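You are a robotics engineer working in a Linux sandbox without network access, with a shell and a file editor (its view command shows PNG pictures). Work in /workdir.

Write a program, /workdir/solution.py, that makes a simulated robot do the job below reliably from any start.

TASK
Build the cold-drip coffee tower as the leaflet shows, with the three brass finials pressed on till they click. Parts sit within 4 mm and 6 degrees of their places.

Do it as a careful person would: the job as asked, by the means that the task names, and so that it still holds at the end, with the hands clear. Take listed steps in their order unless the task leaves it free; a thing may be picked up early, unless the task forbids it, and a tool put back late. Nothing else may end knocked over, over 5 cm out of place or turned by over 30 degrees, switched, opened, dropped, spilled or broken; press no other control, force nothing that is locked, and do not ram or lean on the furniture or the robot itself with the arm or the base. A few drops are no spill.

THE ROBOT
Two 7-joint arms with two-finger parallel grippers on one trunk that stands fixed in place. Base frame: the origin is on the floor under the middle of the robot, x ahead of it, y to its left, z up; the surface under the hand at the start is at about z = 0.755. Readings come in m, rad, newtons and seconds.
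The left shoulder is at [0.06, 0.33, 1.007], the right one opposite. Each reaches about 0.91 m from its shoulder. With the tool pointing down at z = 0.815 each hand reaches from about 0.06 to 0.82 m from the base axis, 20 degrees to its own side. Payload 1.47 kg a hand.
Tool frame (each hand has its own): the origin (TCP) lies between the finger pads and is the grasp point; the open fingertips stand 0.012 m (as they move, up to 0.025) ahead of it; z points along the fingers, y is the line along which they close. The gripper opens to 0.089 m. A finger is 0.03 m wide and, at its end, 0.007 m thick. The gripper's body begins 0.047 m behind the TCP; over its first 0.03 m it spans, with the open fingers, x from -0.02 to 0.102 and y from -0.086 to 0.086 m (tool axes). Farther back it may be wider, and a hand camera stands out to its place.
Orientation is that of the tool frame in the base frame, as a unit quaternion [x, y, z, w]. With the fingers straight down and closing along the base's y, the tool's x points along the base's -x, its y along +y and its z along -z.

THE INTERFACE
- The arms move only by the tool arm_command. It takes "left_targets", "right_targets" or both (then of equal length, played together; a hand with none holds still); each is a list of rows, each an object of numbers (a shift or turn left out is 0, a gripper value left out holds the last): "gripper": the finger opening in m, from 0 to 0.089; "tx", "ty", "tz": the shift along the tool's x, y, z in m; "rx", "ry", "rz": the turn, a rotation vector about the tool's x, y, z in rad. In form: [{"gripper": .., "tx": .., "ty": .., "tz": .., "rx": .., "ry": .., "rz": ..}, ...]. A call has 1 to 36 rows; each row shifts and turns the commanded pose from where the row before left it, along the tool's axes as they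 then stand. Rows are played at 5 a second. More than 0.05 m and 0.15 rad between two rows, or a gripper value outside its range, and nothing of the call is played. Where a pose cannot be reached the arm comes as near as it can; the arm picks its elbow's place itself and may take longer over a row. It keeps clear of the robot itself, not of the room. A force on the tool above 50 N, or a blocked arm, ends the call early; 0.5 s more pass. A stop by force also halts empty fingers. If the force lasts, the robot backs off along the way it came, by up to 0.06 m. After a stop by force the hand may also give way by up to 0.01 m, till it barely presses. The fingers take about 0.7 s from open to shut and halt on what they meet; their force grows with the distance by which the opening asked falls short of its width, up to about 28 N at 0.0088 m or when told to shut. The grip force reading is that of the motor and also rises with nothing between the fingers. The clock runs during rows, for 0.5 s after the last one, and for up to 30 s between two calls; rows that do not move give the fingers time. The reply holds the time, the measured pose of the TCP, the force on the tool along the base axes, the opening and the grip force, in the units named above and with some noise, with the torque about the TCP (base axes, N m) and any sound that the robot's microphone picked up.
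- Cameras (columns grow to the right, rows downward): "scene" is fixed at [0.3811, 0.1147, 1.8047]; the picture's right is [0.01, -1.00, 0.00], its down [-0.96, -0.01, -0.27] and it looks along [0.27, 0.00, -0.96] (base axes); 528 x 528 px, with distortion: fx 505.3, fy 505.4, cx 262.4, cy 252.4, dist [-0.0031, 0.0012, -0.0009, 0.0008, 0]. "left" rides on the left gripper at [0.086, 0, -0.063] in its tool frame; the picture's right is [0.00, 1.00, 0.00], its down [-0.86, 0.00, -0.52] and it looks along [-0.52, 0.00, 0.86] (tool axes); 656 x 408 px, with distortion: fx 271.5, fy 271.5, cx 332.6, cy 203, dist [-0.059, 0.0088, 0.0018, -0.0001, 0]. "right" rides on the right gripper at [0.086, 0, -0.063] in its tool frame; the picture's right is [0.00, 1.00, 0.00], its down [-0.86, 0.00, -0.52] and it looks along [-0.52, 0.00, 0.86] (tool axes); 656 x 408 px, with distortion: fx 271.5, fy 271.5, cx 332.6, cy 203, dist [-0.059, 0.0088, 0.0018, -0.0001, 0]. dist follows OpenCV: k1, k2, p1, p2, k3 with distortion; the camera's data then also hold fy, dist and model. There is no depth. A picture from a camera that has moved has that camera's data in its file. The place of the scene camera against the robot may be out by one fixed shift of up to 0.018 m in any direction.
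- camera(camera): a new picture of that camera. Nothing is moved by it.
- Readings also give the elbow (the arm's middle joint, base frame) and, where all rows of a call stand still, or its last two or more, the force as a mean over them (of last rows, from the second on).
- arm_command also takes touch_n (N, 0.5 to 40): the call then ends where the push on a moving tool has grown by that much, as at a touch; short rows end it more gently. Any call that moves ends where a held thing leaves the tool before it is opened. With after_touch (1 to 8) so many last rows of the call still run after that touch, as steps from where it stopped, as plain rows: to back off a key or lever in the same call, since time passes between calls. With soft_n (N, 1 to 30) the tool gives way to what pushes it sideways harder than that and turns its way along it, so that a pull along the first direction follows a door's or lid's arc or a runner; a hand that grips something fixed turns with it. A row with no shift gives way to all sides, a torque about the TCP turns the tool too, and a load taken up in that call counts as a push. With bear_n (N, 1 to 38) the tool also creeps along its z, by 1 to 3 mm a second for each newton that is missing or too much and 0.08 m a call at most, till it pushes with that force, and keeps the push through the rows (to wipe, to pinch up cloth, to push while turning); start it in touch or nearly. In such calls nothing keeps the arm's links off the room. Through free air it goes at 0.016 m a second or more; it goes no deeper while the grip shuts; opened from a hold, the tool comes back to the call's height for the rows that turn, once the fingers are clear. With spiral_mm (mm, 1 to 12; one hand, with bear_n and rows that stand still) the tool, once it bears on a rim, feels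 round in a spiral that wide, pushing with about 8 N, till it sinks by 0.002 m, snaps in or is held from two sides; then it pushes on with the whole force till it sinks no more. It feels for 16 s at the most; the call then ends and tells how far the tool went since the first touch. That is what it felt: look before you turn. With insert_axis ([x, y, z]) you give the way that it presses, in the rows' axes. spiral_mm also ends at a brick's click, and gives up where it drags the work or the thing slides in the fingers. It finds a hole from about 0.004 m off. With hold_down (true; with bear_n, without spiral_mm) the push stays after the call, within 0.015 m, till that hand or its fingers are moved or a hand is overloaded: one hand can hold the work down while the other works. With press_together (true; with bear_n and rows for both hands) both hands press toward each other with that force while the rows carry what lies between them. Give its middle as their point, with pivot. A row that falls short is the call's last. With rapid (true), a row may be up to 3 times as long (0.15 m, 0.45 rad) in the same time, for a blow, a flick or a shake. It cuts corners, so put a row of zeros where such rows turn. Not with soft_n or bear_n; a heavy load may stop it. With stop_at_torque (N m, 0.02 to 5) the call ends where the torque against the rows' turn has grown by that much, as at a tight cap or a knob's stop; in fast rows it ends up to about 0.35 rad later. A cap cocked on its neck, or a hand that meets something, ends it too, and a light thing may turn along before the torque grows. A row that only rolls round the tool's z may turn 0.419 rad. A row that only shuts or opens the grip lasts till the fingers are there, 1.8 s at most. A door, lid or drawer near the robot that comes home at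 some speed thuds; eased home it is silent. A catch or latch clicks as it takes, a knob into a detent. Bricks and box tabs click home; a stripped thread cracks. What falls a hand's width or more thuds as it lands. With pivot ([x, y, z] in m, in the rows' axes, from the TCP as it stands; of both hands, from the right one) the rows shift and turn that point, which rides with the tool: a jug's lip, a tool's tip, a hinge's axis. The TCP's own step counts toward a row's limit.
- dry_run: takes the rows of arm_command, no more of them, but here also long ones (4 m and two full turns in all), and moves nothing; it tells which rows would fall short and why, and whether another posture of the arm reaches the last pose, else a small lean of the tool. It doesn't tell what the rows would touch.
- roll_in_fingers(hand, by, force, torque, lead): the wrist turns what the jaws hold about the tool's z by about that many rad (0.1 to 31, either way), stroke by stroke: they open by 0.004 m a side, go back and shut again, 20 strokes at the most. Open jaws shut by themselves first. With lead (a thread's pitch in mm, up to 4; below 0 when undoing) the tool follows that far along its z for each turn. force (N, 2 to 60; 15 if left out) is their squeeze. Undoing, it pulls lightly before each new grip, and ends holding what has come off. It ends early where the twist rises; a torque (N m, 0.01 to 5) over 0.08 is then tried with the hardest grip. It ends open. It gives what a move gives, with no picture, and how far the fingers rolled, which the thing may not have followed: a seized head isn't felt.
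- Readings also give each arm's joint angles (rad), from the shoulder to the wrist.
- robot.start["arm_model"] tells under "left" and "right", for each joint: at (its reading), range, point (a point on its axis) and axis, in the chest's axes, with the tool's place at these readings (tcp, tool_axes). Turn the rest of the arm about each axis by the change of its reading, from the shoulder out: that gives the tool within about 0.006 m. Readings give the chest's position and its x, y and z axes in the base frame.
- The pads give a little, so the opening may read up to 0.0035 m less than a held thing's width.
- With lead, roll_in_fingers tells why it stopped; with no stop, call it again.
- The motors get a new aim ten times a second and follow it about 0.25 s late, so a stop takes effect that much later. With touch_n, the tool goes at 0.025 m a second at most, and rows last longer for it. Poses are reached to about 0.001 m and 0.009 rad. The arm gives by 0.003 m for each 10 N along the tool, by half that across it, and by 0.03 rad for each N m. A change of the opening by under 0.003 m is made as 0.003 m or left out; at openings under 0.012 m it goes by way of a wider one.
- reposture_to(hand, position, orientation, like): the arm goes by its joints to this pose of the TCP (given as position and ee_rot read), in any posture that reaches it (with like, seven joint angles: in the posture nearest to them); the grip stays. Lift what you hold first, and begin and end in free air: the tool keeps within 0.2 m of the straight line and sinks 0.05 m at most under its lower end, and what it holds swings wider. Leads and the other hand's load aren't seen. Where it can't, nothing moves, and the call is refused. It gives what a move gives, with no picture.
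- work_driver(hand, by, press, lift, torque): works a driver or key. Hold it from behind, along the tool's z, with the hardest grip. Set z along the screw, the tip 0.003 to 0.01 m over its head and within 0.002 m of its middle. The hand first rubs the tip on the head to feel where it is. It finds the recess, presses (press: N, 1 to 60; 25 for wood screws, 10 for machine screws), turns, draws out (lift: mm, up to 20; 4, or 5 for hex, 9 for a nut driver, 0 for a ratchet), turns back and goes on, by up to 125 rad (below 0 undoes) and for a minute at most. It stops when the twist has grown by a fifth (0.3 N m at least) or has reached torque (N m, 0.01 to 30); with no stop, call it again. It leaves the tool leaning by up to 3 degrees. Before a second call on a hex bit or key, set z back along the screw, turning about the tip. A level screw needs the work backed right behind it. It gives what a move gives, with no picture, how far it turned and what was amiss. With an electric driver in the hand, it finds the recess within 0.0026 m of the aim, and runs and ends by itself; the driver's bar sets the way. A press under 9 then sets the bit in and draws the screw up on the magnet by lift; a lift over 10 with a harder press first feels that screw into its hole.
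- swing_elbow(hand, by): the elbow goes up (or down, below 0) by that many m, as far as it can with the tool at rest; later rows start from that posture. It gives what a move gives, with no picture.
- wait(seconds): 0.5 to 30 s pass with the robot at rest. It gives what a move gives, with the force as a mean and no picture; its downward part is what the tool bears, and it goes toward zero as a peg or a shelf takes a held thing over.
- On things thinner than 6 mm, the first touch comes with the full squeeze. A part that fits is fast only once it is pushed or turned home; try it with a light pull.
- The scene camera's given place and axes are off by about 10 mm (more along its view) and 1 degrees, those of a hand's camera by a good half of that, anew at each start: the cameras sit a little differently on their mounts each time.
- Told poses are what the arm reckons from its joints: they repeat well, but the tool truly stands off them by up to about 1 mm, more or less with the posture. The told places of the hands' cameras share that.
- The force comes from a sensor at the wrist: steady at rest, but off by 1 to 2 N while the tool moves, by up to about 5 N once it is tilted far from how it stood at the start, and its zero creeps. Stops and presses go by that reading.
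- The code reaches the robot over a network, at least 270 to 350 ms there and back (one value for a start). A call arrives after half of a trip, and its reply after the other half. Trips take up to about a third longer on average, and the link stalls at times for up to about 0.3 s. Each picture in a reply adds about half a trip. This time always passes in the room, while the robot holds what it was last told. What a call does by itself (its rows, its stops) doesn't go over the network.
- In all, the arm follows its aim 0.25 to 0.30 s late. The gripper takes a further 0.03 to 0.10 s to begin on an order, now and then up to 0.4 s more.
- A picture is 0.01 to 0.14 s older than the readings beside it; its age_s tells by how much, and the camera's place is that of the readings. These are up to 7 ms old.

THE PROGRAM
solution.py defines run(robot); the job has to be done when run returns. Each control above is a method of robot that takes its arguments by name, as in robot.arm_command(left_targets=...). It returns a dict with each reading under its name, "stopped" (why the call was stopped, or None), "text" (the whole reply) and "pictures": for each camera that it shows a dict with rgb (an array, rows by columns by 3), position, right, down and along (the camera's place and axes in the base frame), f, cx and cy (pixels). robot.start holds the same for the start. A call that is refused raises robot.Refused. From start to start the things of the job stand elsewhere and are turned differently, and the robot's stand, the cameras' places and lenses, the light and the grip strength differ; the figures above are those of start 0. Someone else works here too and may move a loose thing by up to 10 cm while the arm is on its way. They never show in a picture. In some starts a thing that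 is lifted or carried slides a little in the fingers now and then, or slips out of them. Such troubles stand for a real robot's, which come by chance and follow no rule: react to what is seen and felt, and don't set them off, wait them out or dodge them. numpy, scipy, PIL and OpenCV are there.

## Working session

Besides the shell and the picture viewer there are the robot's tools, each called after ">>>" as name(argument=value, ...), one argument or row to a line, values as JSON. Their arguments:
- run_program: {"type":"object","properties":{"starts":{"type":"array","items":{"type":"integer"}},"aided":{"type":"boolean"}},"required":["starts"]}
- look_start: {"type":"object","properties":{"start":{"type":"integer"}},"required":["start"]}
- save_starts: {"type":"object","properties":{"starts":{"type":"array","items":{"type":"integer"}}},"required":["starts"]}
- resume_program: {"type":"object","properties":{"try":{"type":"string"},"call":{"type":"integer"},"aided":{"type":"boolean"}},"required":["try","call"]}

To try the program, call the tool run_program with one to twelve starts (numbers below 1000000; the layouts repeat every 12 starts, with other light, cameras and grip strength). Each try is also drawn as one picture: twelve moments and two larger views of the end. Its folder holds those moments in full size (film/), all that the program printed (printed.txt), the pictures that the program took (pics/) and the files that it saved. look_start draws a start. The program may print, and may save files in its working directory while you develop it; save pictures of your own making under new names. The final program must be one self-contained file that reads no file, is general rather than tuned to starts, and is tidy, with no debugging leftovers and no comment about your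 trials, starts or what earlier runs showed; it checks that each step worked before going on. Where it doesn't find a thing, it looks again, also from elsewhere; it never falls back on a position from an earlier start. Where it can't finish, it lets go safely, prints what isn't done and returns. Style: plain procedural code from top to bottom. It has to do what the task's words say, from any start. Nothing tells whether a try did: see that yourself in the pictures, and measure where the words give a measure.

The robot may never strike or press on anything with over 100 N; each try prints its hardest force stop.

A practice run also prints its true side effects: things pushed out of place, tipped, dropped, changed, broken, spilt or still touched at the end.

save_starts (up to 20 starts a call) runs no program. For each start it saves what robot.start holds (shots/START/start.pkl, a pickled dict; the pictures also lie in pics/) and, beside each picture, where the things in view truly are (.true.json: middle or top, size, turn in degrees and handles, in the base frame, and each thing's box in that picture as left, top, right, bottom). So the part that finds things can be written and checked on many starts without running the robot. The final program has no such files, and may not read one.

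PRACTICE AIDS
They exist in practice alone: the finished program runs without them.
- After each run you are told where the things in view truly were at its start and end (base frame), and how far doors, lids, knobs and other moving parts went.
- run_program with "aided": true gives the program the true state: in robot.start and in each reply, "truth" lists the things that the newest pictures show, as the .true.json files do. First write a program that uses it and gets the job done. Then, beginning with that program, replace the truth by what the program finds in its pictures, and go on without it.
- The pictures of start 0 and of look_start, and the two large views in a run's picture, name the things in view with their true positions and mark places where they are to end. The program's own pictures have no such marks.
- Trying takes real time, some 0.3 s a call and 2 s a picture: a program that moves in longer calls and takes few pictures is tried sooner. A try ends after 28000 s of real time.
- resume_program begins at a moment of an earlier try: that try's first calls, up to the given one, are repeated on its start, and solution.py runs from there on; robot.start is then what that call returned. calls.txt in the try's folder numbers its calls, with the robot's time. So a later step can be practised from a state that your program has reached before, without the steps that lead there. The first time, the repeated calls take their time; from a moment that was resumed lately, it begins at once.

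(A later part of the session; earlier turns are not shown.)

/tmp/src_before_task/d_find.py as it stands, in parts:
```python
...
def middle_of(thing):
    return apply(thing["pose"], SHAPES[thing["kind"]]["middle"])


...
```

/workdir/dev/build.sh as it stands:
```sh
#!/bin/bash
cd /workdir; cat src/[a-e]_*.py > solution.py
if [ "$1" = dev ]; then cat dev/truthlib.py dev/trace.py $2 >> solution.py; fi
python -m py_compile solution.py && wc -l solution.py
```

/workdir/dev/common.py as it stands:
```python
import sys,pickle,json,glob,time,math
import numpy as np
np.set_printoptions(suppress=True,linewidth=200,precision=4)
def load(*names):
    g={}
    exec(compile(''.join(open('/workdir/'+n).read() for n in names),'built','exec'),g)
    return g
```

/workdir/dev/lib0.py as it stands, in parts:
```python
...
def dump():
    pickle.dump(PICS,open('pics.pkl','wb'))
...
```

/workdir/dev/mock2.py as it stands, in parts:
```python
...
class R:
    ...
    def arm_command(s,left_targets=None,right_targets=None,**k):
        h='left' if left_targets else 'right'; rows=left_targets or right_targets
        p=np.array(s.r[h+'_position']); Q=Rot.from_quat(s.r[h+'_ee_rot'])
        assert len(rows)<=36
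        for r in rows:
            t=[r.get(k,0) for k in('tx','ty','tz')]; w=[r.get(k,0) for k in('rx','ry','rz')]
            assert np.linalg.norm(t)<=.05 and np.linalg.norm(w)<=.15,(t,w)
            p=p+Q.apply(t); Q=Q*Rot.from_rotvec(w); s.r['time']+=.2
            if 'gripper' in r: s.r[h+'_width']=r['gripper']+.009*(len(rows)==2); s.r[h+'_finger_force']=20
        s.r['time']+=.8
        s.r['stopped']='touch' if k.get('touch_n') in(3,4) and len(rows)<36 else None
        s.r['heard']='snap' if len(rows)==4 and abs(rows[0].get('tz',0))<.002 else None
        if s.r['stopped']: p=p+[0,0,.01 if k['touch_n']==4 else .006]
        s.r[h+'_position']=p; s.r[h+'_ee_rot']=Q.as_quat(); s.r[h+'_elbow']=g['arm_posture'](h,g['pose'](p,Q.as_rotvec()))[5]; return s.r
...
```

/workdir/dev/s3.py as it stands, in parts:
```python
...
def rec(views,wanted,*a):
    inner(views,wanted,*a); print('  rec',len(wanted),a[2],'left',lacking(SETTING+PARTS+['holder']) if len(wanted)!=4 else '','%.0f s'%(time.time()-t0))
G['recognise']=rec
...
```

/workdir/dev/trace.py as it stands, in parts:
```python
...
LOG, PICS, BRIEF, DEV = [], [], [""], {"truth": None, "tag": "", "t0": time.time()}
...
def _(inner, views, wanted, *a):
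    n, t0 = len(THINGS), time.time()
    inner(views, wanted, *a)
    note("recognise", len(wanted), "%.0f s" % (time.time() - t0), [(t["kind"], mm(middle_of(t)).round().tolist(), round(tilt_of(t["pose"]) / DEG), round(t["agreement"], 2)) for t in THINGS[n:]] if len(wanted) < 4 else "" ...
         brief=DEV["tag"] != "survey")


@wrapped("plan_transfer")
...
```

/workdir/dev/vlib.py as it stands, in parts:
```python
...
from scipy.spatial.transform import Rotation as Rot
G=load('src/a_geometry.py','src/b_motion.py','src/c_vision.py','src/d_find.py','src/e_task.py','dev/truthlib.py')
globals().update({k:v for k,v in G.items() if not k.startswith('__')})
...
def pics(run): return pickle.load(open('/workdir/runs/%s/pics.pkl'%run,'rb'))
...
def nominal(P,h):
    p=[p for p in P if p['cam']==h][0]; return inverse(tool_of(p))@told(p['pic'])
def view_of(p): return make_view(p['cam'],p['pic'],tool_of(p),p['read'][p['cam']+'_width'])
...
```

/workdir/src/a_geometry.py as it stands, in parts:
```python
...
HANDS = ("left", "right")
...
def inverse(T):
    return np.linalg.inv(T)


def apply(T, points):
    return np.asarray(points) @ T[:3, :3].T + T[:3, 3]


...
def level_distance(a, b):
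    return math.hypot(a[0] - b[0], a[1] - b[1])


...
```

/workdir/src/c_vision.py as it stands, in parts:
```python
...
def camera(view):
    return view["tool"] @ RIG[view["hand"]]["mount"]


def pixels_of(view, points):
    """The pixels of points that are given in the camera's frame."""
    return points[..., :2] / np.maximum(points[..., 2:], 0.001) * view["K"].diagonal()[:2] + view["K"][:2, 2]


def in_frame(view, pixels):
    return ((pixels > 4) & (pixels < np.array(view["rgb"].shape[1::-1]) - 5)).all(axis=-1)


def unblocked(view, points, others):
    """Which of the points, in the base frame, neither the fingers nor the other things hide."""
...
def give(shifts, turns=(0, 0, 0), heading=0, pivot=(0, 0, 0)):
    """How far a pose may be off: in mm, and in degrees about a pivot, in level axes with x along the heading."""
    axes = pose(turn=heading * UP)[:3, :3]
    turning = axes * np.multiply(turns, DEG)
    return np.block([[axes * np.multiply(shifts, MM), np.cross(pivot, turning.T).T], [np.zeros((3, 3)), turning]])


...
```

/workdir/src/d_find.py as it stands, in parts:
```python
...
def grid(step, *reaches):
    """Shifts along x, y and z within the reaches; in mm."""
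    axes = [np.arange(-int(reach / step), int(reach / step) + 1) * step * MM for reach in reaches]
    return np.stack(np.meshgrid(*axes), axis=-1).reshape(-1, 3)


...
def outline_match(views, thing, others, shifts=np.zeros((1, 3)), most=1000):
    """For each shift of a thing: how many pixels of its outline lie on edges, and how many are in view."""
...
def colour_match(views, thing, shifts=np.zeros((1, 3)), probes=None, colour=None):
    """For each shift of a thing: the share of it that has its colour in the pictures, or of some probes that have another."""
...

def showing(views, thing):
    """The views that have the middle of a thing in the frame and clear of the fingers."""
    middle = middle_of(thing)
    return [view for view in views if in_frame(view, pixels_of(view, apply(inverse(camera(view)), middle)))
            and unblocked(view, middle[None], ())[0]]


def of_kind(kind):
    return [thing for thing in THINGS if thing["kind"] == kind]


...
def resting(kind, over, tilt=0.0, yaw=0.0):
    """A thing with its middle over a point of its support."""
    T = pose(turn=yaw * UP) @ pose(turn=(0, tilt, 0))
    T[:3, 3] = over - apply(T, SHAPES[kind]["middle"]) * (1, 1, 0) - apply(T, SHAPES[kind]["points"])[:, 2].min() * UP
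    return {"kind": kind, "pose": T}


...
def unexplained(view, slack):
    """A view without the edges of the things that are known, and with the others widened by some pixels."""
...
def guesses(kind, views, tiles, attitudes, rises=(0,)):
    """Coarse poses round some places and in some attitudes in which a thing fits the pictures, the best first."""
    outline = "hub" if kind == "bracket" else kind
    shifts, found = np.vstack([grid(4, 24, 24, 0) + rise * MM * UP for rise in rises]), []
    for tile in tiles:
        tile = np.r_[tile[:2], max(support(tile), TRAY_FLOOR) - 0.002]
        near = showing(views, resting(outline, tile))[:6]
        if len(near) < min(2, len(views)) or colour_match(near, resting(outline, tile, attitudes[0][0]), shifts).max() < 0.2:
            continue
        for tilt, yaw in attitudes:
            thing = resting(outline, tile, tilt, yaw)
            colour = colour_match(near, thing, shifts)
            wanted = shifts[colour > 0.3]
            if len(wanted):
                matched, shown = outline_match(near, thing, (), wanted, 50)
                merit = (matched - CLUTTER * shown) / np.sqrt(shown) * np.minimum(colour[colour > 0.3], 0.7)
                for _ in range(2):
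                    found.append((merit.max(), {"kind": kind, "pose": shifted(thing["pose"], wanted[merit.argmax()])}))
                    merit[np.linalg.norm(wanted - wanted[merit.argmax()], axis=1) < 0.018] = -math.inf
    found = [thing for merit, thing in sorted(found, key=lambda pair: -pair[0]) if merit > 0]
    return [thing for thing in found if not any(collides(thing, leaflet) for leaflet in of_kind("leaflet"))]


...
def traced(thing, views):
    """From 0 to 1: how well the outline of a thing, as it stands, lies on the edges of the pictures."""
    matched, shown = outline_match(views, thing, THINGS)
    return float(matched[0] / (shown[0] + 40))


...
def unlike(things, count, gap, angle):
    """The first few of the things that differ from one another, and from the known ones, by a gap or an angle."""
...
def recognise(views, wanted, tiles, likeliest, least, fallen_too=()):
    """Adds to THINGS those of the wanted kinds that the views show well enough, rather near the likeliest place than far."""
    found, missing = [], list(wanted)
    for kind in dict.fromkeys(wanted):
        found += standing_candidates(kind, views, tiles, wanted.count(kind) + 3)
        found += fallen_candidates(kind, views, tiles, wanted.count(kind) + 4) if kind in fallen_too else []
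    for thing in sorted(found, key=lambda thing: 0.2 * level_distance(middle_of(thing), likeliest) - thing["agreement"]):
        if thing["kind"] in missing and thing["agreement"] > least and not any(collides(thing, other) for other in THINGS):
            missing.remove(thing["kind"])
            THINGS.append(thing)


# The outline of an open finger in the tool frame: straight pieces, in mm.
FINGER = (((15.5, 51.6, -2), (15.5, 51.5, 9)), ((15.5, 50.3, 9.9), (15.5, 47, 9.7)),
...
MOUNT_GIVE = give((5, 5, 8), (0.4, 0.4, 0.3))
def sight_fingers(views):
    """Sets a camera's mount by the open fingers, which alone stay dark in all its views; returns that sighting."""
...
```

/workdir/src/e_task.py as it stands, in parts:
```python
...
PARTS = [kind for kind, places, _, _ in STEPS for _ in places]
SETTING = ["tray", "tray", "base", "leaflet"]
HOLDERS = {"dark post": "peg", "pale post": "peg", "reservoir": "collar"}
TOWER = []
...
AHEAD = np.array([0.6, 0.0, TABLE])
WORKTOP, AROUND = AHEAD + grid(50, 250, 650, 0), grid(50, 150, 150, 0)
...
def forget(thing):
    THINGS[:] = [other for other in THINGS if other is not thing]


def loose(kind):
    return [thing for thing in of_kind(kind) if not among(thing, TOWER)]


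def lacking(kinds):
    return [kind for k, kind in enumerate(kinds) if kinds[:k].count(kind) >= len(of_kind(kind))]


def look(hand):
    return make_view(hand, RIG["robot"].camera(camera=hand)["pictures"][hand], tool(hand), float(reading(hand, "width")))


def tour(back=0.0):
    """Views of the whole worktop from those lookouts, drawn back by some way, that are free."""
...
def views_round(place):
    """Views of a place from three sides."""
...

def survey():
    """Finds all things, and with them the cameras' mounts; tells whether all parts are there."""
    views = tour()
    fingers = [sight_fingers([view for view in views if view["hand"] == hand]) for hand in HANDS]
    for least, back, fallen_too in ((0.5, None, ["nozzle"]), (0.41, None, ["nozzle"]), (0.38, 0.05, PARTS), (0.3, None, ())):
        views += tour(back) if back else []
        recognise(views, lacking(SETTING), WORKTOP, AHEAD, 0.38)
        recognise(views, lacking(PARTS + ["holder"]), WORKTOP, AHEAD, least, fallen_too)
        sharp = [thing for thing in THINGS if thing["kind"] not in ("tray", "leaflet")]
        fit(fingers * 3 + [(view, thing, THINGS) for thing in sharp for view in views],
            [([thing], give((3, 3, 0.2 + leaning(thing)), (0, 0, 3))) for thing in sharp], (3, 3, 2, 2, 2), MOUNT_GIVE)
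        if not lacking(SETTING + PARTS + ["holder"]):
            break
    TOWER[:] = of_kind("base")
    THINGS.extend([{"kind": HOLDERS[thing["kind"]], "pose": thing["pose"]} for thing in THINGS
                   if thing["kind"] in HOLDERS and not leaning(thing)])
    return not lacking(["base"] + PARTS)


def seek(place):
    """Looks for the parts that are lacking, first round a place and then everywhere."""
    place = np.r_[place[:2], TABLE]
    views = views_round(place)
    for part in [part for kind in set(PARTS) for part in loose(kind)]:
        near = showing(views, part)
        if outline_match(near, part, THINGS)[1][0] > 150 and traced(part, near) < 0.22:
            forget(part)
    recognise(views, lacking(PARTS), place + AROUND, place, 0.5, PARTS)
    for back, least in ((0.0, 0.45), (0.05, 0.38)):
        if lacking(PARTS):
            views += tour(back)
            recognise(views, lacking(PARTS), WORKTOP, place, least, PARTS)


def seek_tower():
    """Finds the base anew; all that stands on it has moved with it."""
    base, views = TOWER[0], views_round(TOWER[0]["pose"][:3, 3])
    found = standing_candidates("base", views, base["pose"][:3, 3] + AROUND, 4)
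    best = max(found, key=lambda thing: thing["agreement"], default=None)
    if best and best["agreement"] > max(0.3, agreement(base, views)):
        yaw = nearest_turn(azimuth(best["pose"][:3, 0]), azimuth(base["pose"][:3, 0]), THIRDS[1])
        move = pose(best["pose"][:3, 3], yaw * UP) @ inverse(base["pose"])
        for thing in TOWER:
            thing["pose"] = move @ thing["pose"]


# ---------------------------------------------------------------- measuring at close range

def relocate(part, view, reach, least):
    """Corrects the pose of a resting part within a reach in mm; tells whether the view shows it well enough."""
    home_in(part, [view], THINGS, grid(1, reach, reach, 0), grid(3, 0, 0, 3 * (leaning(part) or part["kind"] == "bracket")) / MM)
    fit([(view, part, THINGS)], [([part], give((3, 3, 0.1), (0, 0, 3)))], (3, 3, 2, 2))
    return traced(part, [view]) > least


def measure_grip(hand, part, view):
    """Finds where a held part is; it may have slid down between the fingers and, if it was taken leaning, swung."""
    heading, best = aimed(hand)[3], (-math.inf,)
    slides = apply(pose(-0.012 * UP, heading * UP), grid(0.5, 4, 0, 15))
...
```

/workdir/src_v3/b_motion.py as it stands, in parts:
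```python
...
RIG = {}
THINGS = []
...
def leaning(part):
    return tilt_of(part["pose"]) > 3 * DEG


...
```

```bash
cd /workdir; cat > dev/sub.py <<'E'
def sub(path, *pairs):
    s=open(path).read()
    for a,b in pairs:
        assert s.count(a)==1,(path,a,s.count(a))
        s=s.replace(a,b)
    open(path,'w').write(s)
def between(path, first, last, new):
    s=open(path).read(); a=s.index(first); b=s.index(last,a)
    open(path,'w').write(s[:a]+new+s[b:])
E
python - <<'E'
import sys; sys.path.insert(0,'dev')
from sub import *
between('src/e_task.py','def survey():','def seek_tower():','''def seek(place):
    """Looks for the parts that are lacking, first round a place and then everywhere; a doubtful find gets a closer look."""
    views = views_round(place)
    for part in [part for kind in set(PARTS) for part in loose(kind)]:
        near = showing(views, part)
        if outline_match(near, part, THINGS)[1][0] > 150 and traced(part, near) < 0.2:
            forget(part)
    for tiles, back, least in ((place + AROUND, None, 0.36), (WORKTOP, 0.0, 0.31), (WORKTOP, 0.05, 0.26)):
        views += tour(back) if lacking(PARTS) and back is not None else []
        for part in recognise(views, lacking(PARTS), tiles, place, least - 0.06, PARTS):
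            if part["agreement"] < 0.5:
                spot = middle_of(part)
                closer = views_round(spot)
                forget(part)
                recognise(closer, [part["kind"]], spot + grid(50, 50, 50, 0), spot, least, PARTS)


def survey():
    """Finds all things, and with them the cameras' mounts; tells whether all parts are there."""
    views = tour()
    fingers = [sight_fingers([view for view in views if view["hand"] == hand]) for hand in HANDS]
    for least, back in ((0.5, None), (0.41, None), (0.38, 0.05)):
        views += tour(back) if back else []
        recognise(views, lacking(SETTING), WORKTOP, AHEAD, 0.38)
        recognise(views, lacking(PARTS + ["holder"]), WORKTOP, AHEAD, least, ["nozzle"])
        sharp = [thing for thing in THINGS if thing["kind"] not in ("tray", "leaflet")]
        fit(fingers * 3 + [(view, thing, THINGS) for thing in sharp for view in views],
            [([thing], give((3, 3, 0.2 + leaning(thing)), (0, 0, 3))) for thing in sharp], (3, 3, 2, 2, 2), MOUNT_GIVE)
        if not lacking(SETTING + PARTS + ["holder"]):
            break
    if lacking(PARTS):
        seek(AHEAD)
    TOWER[:] = of_kind("base")
    THINGS.extend([{"kind": HOLDERS[thing["kind"]], "pose": thing["pose"]} for thing in THINGS
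                   if thing["kind"] in HOLDERS and not leaning(thing)])
    return not lacking(["base"] + PARTS)


''')
sub('src/d_find.py',
('''    """Adds to THINGS those of the wanted kinds that the views show well enough, rather near the likeliest place than far."""
    found, missing = [], list(wanted)
''','''    """Adds to THINGS, and returns, those of the wanted kinds that the views show well enough, rather near the likeliest place than far."""
    found, missing, known = [], list(wanted), len(THINGS)
'''),
('''            THINGS.append(thing)

''','''            THINGS.append(thing)
    return THINGS[known:]

'''))
sub('dev/trace.py',('''    inner(views, wanted, *a)
''','''    r = inner(views, wanted, *a)
    if not wanted:
        return r
'''),('''         brief=DEV["tag"] != "survey")
''','''         brief=DEV["tag"] != "survey")
    return r
'''))
E
grep -n "views_round" src/*.py
```

```text
src/e_task.py:53:def views_round(place):
src/e_task.py:71:    views = views_round(place)
src/e_task.py:81:                closer = views_round(spot)
src/e_task.py:109:    base, views = TOWER[0], views_round(TOWER[0]["pose"][:3, 3])
src/e_task.py:155:        views += views_round(seat["pose"][:3, 3]) if again else []
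```

```bash
cd /workdir; python - <<'E'
import sys; sys.path.insert(0,'dev')
from sub import *
sub('src/e_task.py',('''gets a closer look."""
    views = views_round(place)
''','''gets a closer look."""
    place = np.r_[place[:2], TABLE]
    views = views_round(place)
'''))
E
for r in runs/00[5-9]* runs/010*; do grep -H -A1 "left the tool" $r/brief.txt 2>/dev/null | grep -v "^--" | grep "lower" | sed 's/runs.//; s/.brief.txt//' ; done; grep -c DROP runs/009*/brief.txt
```

```text
009_start101- 228.6   lower dark post#4 False tries 0 foot-seat [-51.6  80.4  81.6]
010_start204- 760.1   lower finial#12 False tries 0 foot-seat [ -94.1 -214.9  -21.2]
010_start207- 747.1   lower lid#17 False tries 0 foot-seat [ -86.3 -404.2 -155.8]
010_start209- 328.1   lower pale post#8 False tries 0 foot-seat [  4.4 176.1   1.1]
010_start209- 389.6   lower pale post#8 False tries 0 foot-seat [  6.3 143.9   7.3]
010_start210- 685.2   lower finial#14 False tries 0 foot-seat [  4.2 -28.4  34.1]
010_start210- 922.6   lower lid#17 False tries 0 foot-seat [ -40.6 -209.4   21.5]
010_start212-  96.4   lower carafe#1 False tries 0 foot-seat [-6.5  7.3 38.5]
010_start213- 581.1   lower finial#14 False tries 0 foot-seat [   2.3 -331.   -76.8]
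runs/009_start100/brief.txt:3
runs/009_start101/brief.txt:4
runs/009_start102/brief.txt:4
runs/009_start103/brief.txt:2
runs/009_start104/brief.txt:1
runs/009_start105/brief.txt:9
```

```bash
cd /workdir; dev/build.sh dev; sed -i "s/s.r\['heard'\]='snap' if len(rows)==4 and abs(rows\[0\].get('tz',0))<.002 else None/s.r['heard']='snap' if len(rows)==5 and abs(rows[1].get('tz',1))<1e-6 and abs(rows[0].get('tz',0))>.008 else None/" dev/mock2.py; cd dev; OMP_NUM_THREADS=1 timeout 500 python mock2.py 4 2>&1 | tail -25 | cut -c1-200
```

```text
1619 solution.py
Not done: pressing a finial till it clicks, nozzle, reservoir, lid.

real 46 s
46.21342611312866 400.3999999999908
  40.8 == carafe#1 right open 76.0 pick [ 659. -151.  809.] [50. 12.] place [623.  49. 829.] [34. 12.] seat cost 0.0 1.1 s
  63.0 == dark post#2 left open 42.0 pick [634. 270. 856.] [10. 12.] place [688.  55. 874.] [-24.  12.] seat cost 0.0 1.7 s
  90.6 == dark post#3 left open 42.0 pick [639. 360. 856.] [-10.  12.] place [596.  -7. 874.] [-82.  12.] seat cost 0.1 1.7 s
 114.8 == dark post#4 left open 42.0 pick [644. 465. 855.] [10. 12.] place [586. 104. 874.] [-33.  12.] seat cost 0.0 0.7 s
 139.0 == bracket#5 left open 40.0 pick [576. 322. 790.] [-123.   24.] place [599.  88. 910.] [-56.  24.] seat cost 1.3 0.6 s
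 164.0 == chamber#6 right open 72.0 pick [ 658. -238.  815.] [-40.  18.] place [623.  48. 933.] [34. 18.] seat cost 0.1 1.4 s
 191.4 == filter#7 right open 32.6 pick [ 521. -152.  840.] [-30.  36.] place [620.  50. 972.] [-6. 36.] seat cost 1.4 3.0 s
 217.2 == pale post#8 left open 42.0 pick [680. 221. 848.] [30. 18.] place [686.  56. 977.] [-24.  18.] seat cost 0.1 1.6 s
 245.6 == pale post#9 left open 42.0 pick [686. 313. 848.] [ 0. 12.] place [595.  -8. 976.] [-32.  12.] seat cost 0.0 1.1 s
 270.2 == pale post#10 left open 42.0 pick [691. 410. 847.] [10. 12.] place [586. 104. 976.] [-23.  12.] seat cost 0.0 0.7 s
 295.0 == bracket#11 left open 40.0 pick [504. 458. 790.] [-63.  30.] place [ 598.   88. 1012.] [-56.  30.] seat cost 2.3 0.3 s
 321.0 == finial#12 right open 39.0 pick [ 581. -198.  792.] [70. 30.] place [ 686.   52. 1023.] [31. 30.] seat cost 0.8 8.6 s
```

```bash
cd /workdir/dev; export OMP_NUM_THREADS=1; sed -i 's/    inner(views,wanted,\*a); print/    r=inner(views,wanted,*a); print/; s/(time.time()-t0))$/(time.time()-t0)); return r/' s3.py; sed -n 5,10p s3.py; (timeout 550 python s3.py 010_start204 > /tmp/a.txt 2>&1 & timeout 550 python s3.py 010_start214 > /tmp/b.txt 2>&1; wait); cat /tmp/a.txt /tmp/b.txt | sed 's/np.float64//g' | cut -c1-800
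```

```text
V=[view_of(q) for q in S]; tours=[V[:10],V[10:]]
G['tour']=lambda back=0: (print('tour',back),tours.pop(0))[1]
t0=time.time(); inner=G['recognise']
def rec(views,wanted,*a):
    r=inner(views,wanted,*a); print('  rec',len(wanted),a[2],'left',lacking(SETTING+PARTS+['holder']) if len(wanted)!=4 else '','%.0f s'%(time.time()-t0)); return r
G['recognise']=rec
tour 0
  rec 4 0.38 left  34 s
  rec 18 0.5 left ['dark post', 'dark post', 'chamber', 'pale post', 'holder'] 79 s
  rec 0 0.38 left ['dark post', 'dark post', 'chamber', 'pale post', 'holder'] 81 s
  rec 5 0.41 left ['dark post', 'pale post'] 88 s
tour 0.05
  rec 0 0.38 left ['dark post', 'pale post'] 90 s
  rec 2 0.38 left ['pale post'] 96 s
Traceback (most recent call last):
  File "/workdir/dev/s3.py", line 11, in <module>
    print(run,survey())
              ~~~~~~^^
  File "built", line 1133, in survey
  File "built", line 1104, in seek
  File "built", line 1088, in views_round
  File "built", line 413, in make_way_for
  File "built", line 406, in park
  File "built", line 244, in aimed
KeyError: 'aim'
tour 0
  rec 4 0.38 left  35 s
  rec 18 0.5 left ['dark post', 'dark post', 'pale post'] 90 s
  rec 0 0.38 left ['dark post', 'dark post', 'pale post'] 91 s
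  rec 3 0.41 left ['dark post', 'dark post'] 95 s
tour 0.05
  rec 0 0.38 left ['dark post', 'dark post'] 96 s
  rec 2 0.38 left ['dark post'] 100 s
Traceback (most recent call last):
  File "/workdir/dev/s3.py", line 11, in <module>
    print(run,survey())
              ~~~~~~^^
  File "built", line 1133, in survey
  File "built", line 1104, in seek
  File "built", line 1088, in views_round
  File "built", line 413, in make_way_for
  File "built", line 406, in park
  File "built", line 244, in aimed
KeyError: 'aim'
```

```bash
cd /workdir/dev; cat > s10.py <<'E'
from vlib import *
run=sys.argv[1]
P=pics(run); S=[p for p in P if 'survey' in p['tag']]
T,M=pickle.load(open('/tmp/sw_%s.pkl'%run,'rb'))
for h in HANDS: RIG[h]={'mount':M[h]}
V=[view_of(q) for q in S][:int(sys.argv[2])]; THINGS[:]=[t for t in T if t['kind'] in SETTING]
for kind in ('dark post','pale post'):
    true=[t for t in T if t['kind']==kind]; print(kind,[(np.round(middle_of(t)*1000)[:2].tolist(),len(showing(V,t))) for t in true])
    U=[unexplained(v,1) for v in V]
    g=guesses(kind,U,WORKTOP,[(0,0)]); u=unlike(g,25,0.012,180)
    print([(np.round(middle_of(t)*1000)[:2].tolist(),'*'*int(min(level_distance(middle_of(t),middle_of(o)) for o in true)<.006),len(showing(V,t))) for t in u])
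E
OMP_NUM_THREADS=1 python s10.py 010_start214 10;  OMP_NUM_THREADS=1 python s10.py 010_start204 20
```

```text
dark post [([687.0, 376.0], 1), ([683.0, 466.0], 2), ([679.0, 571.0], 2)]
[([846.0, -524.0], '', 2), ([366.0, 524.0], '', 3), ([366.0, 504.0], '', 3), ([334.0, 542.0], '', 1), ([354.0, 562.0], '', 2), ([592.0, 500.0], '', 2), ([730.0, 416.0], '', 1), ([834.0, -504.0], '', 2)]
pale post [([738.0, 333.0], 3), ([734.0, 423.0], 1), ([730.0, 521.0], 1)]
[([738.0, 334.0], '*', 3), ([688.0, 374.0], '', 2), ([734.0, 424.0], '*', 1), ([370.0, 504.0], '', 3), ([342.0, 504.0], '', 2), ([354.0, 562.0], '', 2), ([358.0, 542.0], '', 2), ([700.0, -62.0], '', 5), ([674.0, 566.0], '', 2)]
dark post [([689.0, 328.0], 9), ([687.0, 418.0], 3), ([684.0, 523.0], 3)]
[([688.0, 324.0], '*', 9), ([688.0, 416.0], '*', 3), ([684.0, 524.0], '*', 3), ([738.0, 374.0], '', 6), ([734.0, 470.0], '', 4), ([858.0, -574.0], '', 2), ([846.0, -554.0], '', 2), ([734.0, 280.0], '', 9), ([670.0, 338.0], '', 9)]
pale post [([740.0, 284.0], 9), ([737.0, 374.0], 6), ([735.0, 472.0], 4)]
[([738.0, 374.0], '*', 6), ([738.0, 284.0], '*', 9), ([734.0, 470.0], '*', 4)]
```

```bash
cd /workdir; python - <<'E'
import sys; sys.path.insert(0,'dev')
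from sub import *
between('src/d_find.py','def showing(','def of_kind','''def framing(views, thing):
    return [view for view in views if in_frame(view, pixels_of(view, apply(inverse(camera(view)), middle_of(thing))))]


def showing(views, thing):
    """The views that have the middle of a thing in the frame and clear of the fingers."""
    return [view for view in framing(views, thing) if unblocked(view, middle_of(thing)[None], ())[0]]


''')
sub('src/d_find.py',('''        near = showing(views, resting(outline, tile))[:6]
        if len(near) < min(2, len(views)) or colour_match(near, resting(outline, tile, attitudes[0][0]), shifts).max() < 0.2:
''','''        thing = resting(outline, tile, attitudes[0][0])
        near = showing(views, thing)[:6]
        if len(framing(views, thing)) < min(2, len(views)) or colour_match(near, thing, shifts).max() < 0.2:
'''))
E
cd dev; cat > s11.py <<'E'
"survey offline, first tour only"
from vlib import *
for run in sys.argv[1:]:
    run=os.path.basename(run); P=pics(run); S=[p for p in P if 'survey' in p['tag']]; THINGS.clear(); TOWER.clear()
    for h in HANDS: RIG[h]={'mount':nominal(P,h)}
    n=next((i for i in range(1,len(S)) if S[i]['cam']=='left' and S[i-1]['cam']=='right'),len(S))
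    V=[view_of(q) for q in S]; tours=[V[:n],V[n:]]; out=[]
    G['tour']=lambda back=0: tours.pop(0); G['seek']=lambda p:out.append('SEEK')
    t0=time.time(); inner=recognise
    def rec(views,wanted,*a):
        r=inner(views,wanted,*a)
        if 'base' not in wanted and wanted: out.append('%s: %s'%(a[2],lacking(SETTING+PARTS+['holder'])))
        return r
    G['recognise']=rec
    survey(); pickle.dump((THINGS,{h:RIG[h]['mount'] for h in HANDS}),open('/tmp/sw_%s.pkl'%run,'wb'))
    ref=[p for p in P if 'survey' not in p['tag']][0]['things']
    wrong=[(t['kind'],np.round(middle_of(t)*1000).tolist()) for t in THINGS if min([np.linalg.norm(middle_of(t)-middle_of(o)) for o in ref if o['kind']==t['kind']]+[1])>.006]
    print(run[4:],'%.0f s'%(time.time()-t0),out,'low',[(t['kind'],round(t['agreement'],2)) for t in THINGS if t.get('agreement',1)<.5],'DIFF' if wrong else '',wrong or '',flush=True)
E
export OMP_NUM_THREADS=1; (python s11.py ../runs/010_start20* > /tmp/a.txt 2>&1 & python s11.py ../runs/010_start21* > /tmp/b.txt 2>&1; wait); cat /tmp/a.txt /tmp/b.txt | sed 's/np.float64//g'
```

```text
Still running in the background as job /tmp/bash_jobs.1000/e4e80261b5f0 (pid 6793).
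```

```bash
cat /tmp/bash_jobs.1000/e4e80261b5f0/stdout
```

```text
start204 95 s ["0.5: ['chamber', 'pale post', 'holder']", "0.41: ['pale post']", '0.38: []'] low [('chamber', 0.43)]  
start205 79 s ['0.5: []'] low []  
start206 86 s ['0.5: []'] low []  
start207 109 s ["0.5: ['chamber', 'nozzle']", '0.41: []'] low [('chamber', 0.47), ('nozzle', 0.44)]  
start208 98 s ['0.5: []'] low []  
start209 86 s ["0.5: ['reservoir', 'holder']", '0.41: []'] low [('holder', (0.49))]  
start210 90 s ['0.5: []'] low []  
start211 83 s ['0.5: []'] low []  
start212 90 s ['0.5: []'] low []  
start213 105 s ["0.5: ['chamber']", '0.41: []'] low []  
start214 114 s ["0.5: ['dark post', 'pale post']", "0.41: ['dark post', 'pale post']", '0.38: []'] low []  
start215 107 s ["0.5: ['chamber', 'nozzle']", '0.41: []'] low [('chamber', 0.49)]  
```

```bash
cd /workdir; dev/build.sh dev; sed -i "s/abs(rows\[0\].get('tz',0))>.008 else None/.002<abs(rows[0].get('tz',0))<.0041 else None/" dev/mock2.py; cd dev; OMP_NUM_THREADS=1 timeout 500 python mock2.py 4 2>&1 | head -5 | cut -c1-200
```

```text
1622 solution.py
The tower is built and its three finials have clicked.

real 79 s
79.08193349838257 510.9999999999863
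  40.8 == carafe#1 right open 76.0 pick [ 659. -151.  809.] [50. 12.] place [623.  49. 829.] [34. 12.] seat cost 0.0 1.0 s
```

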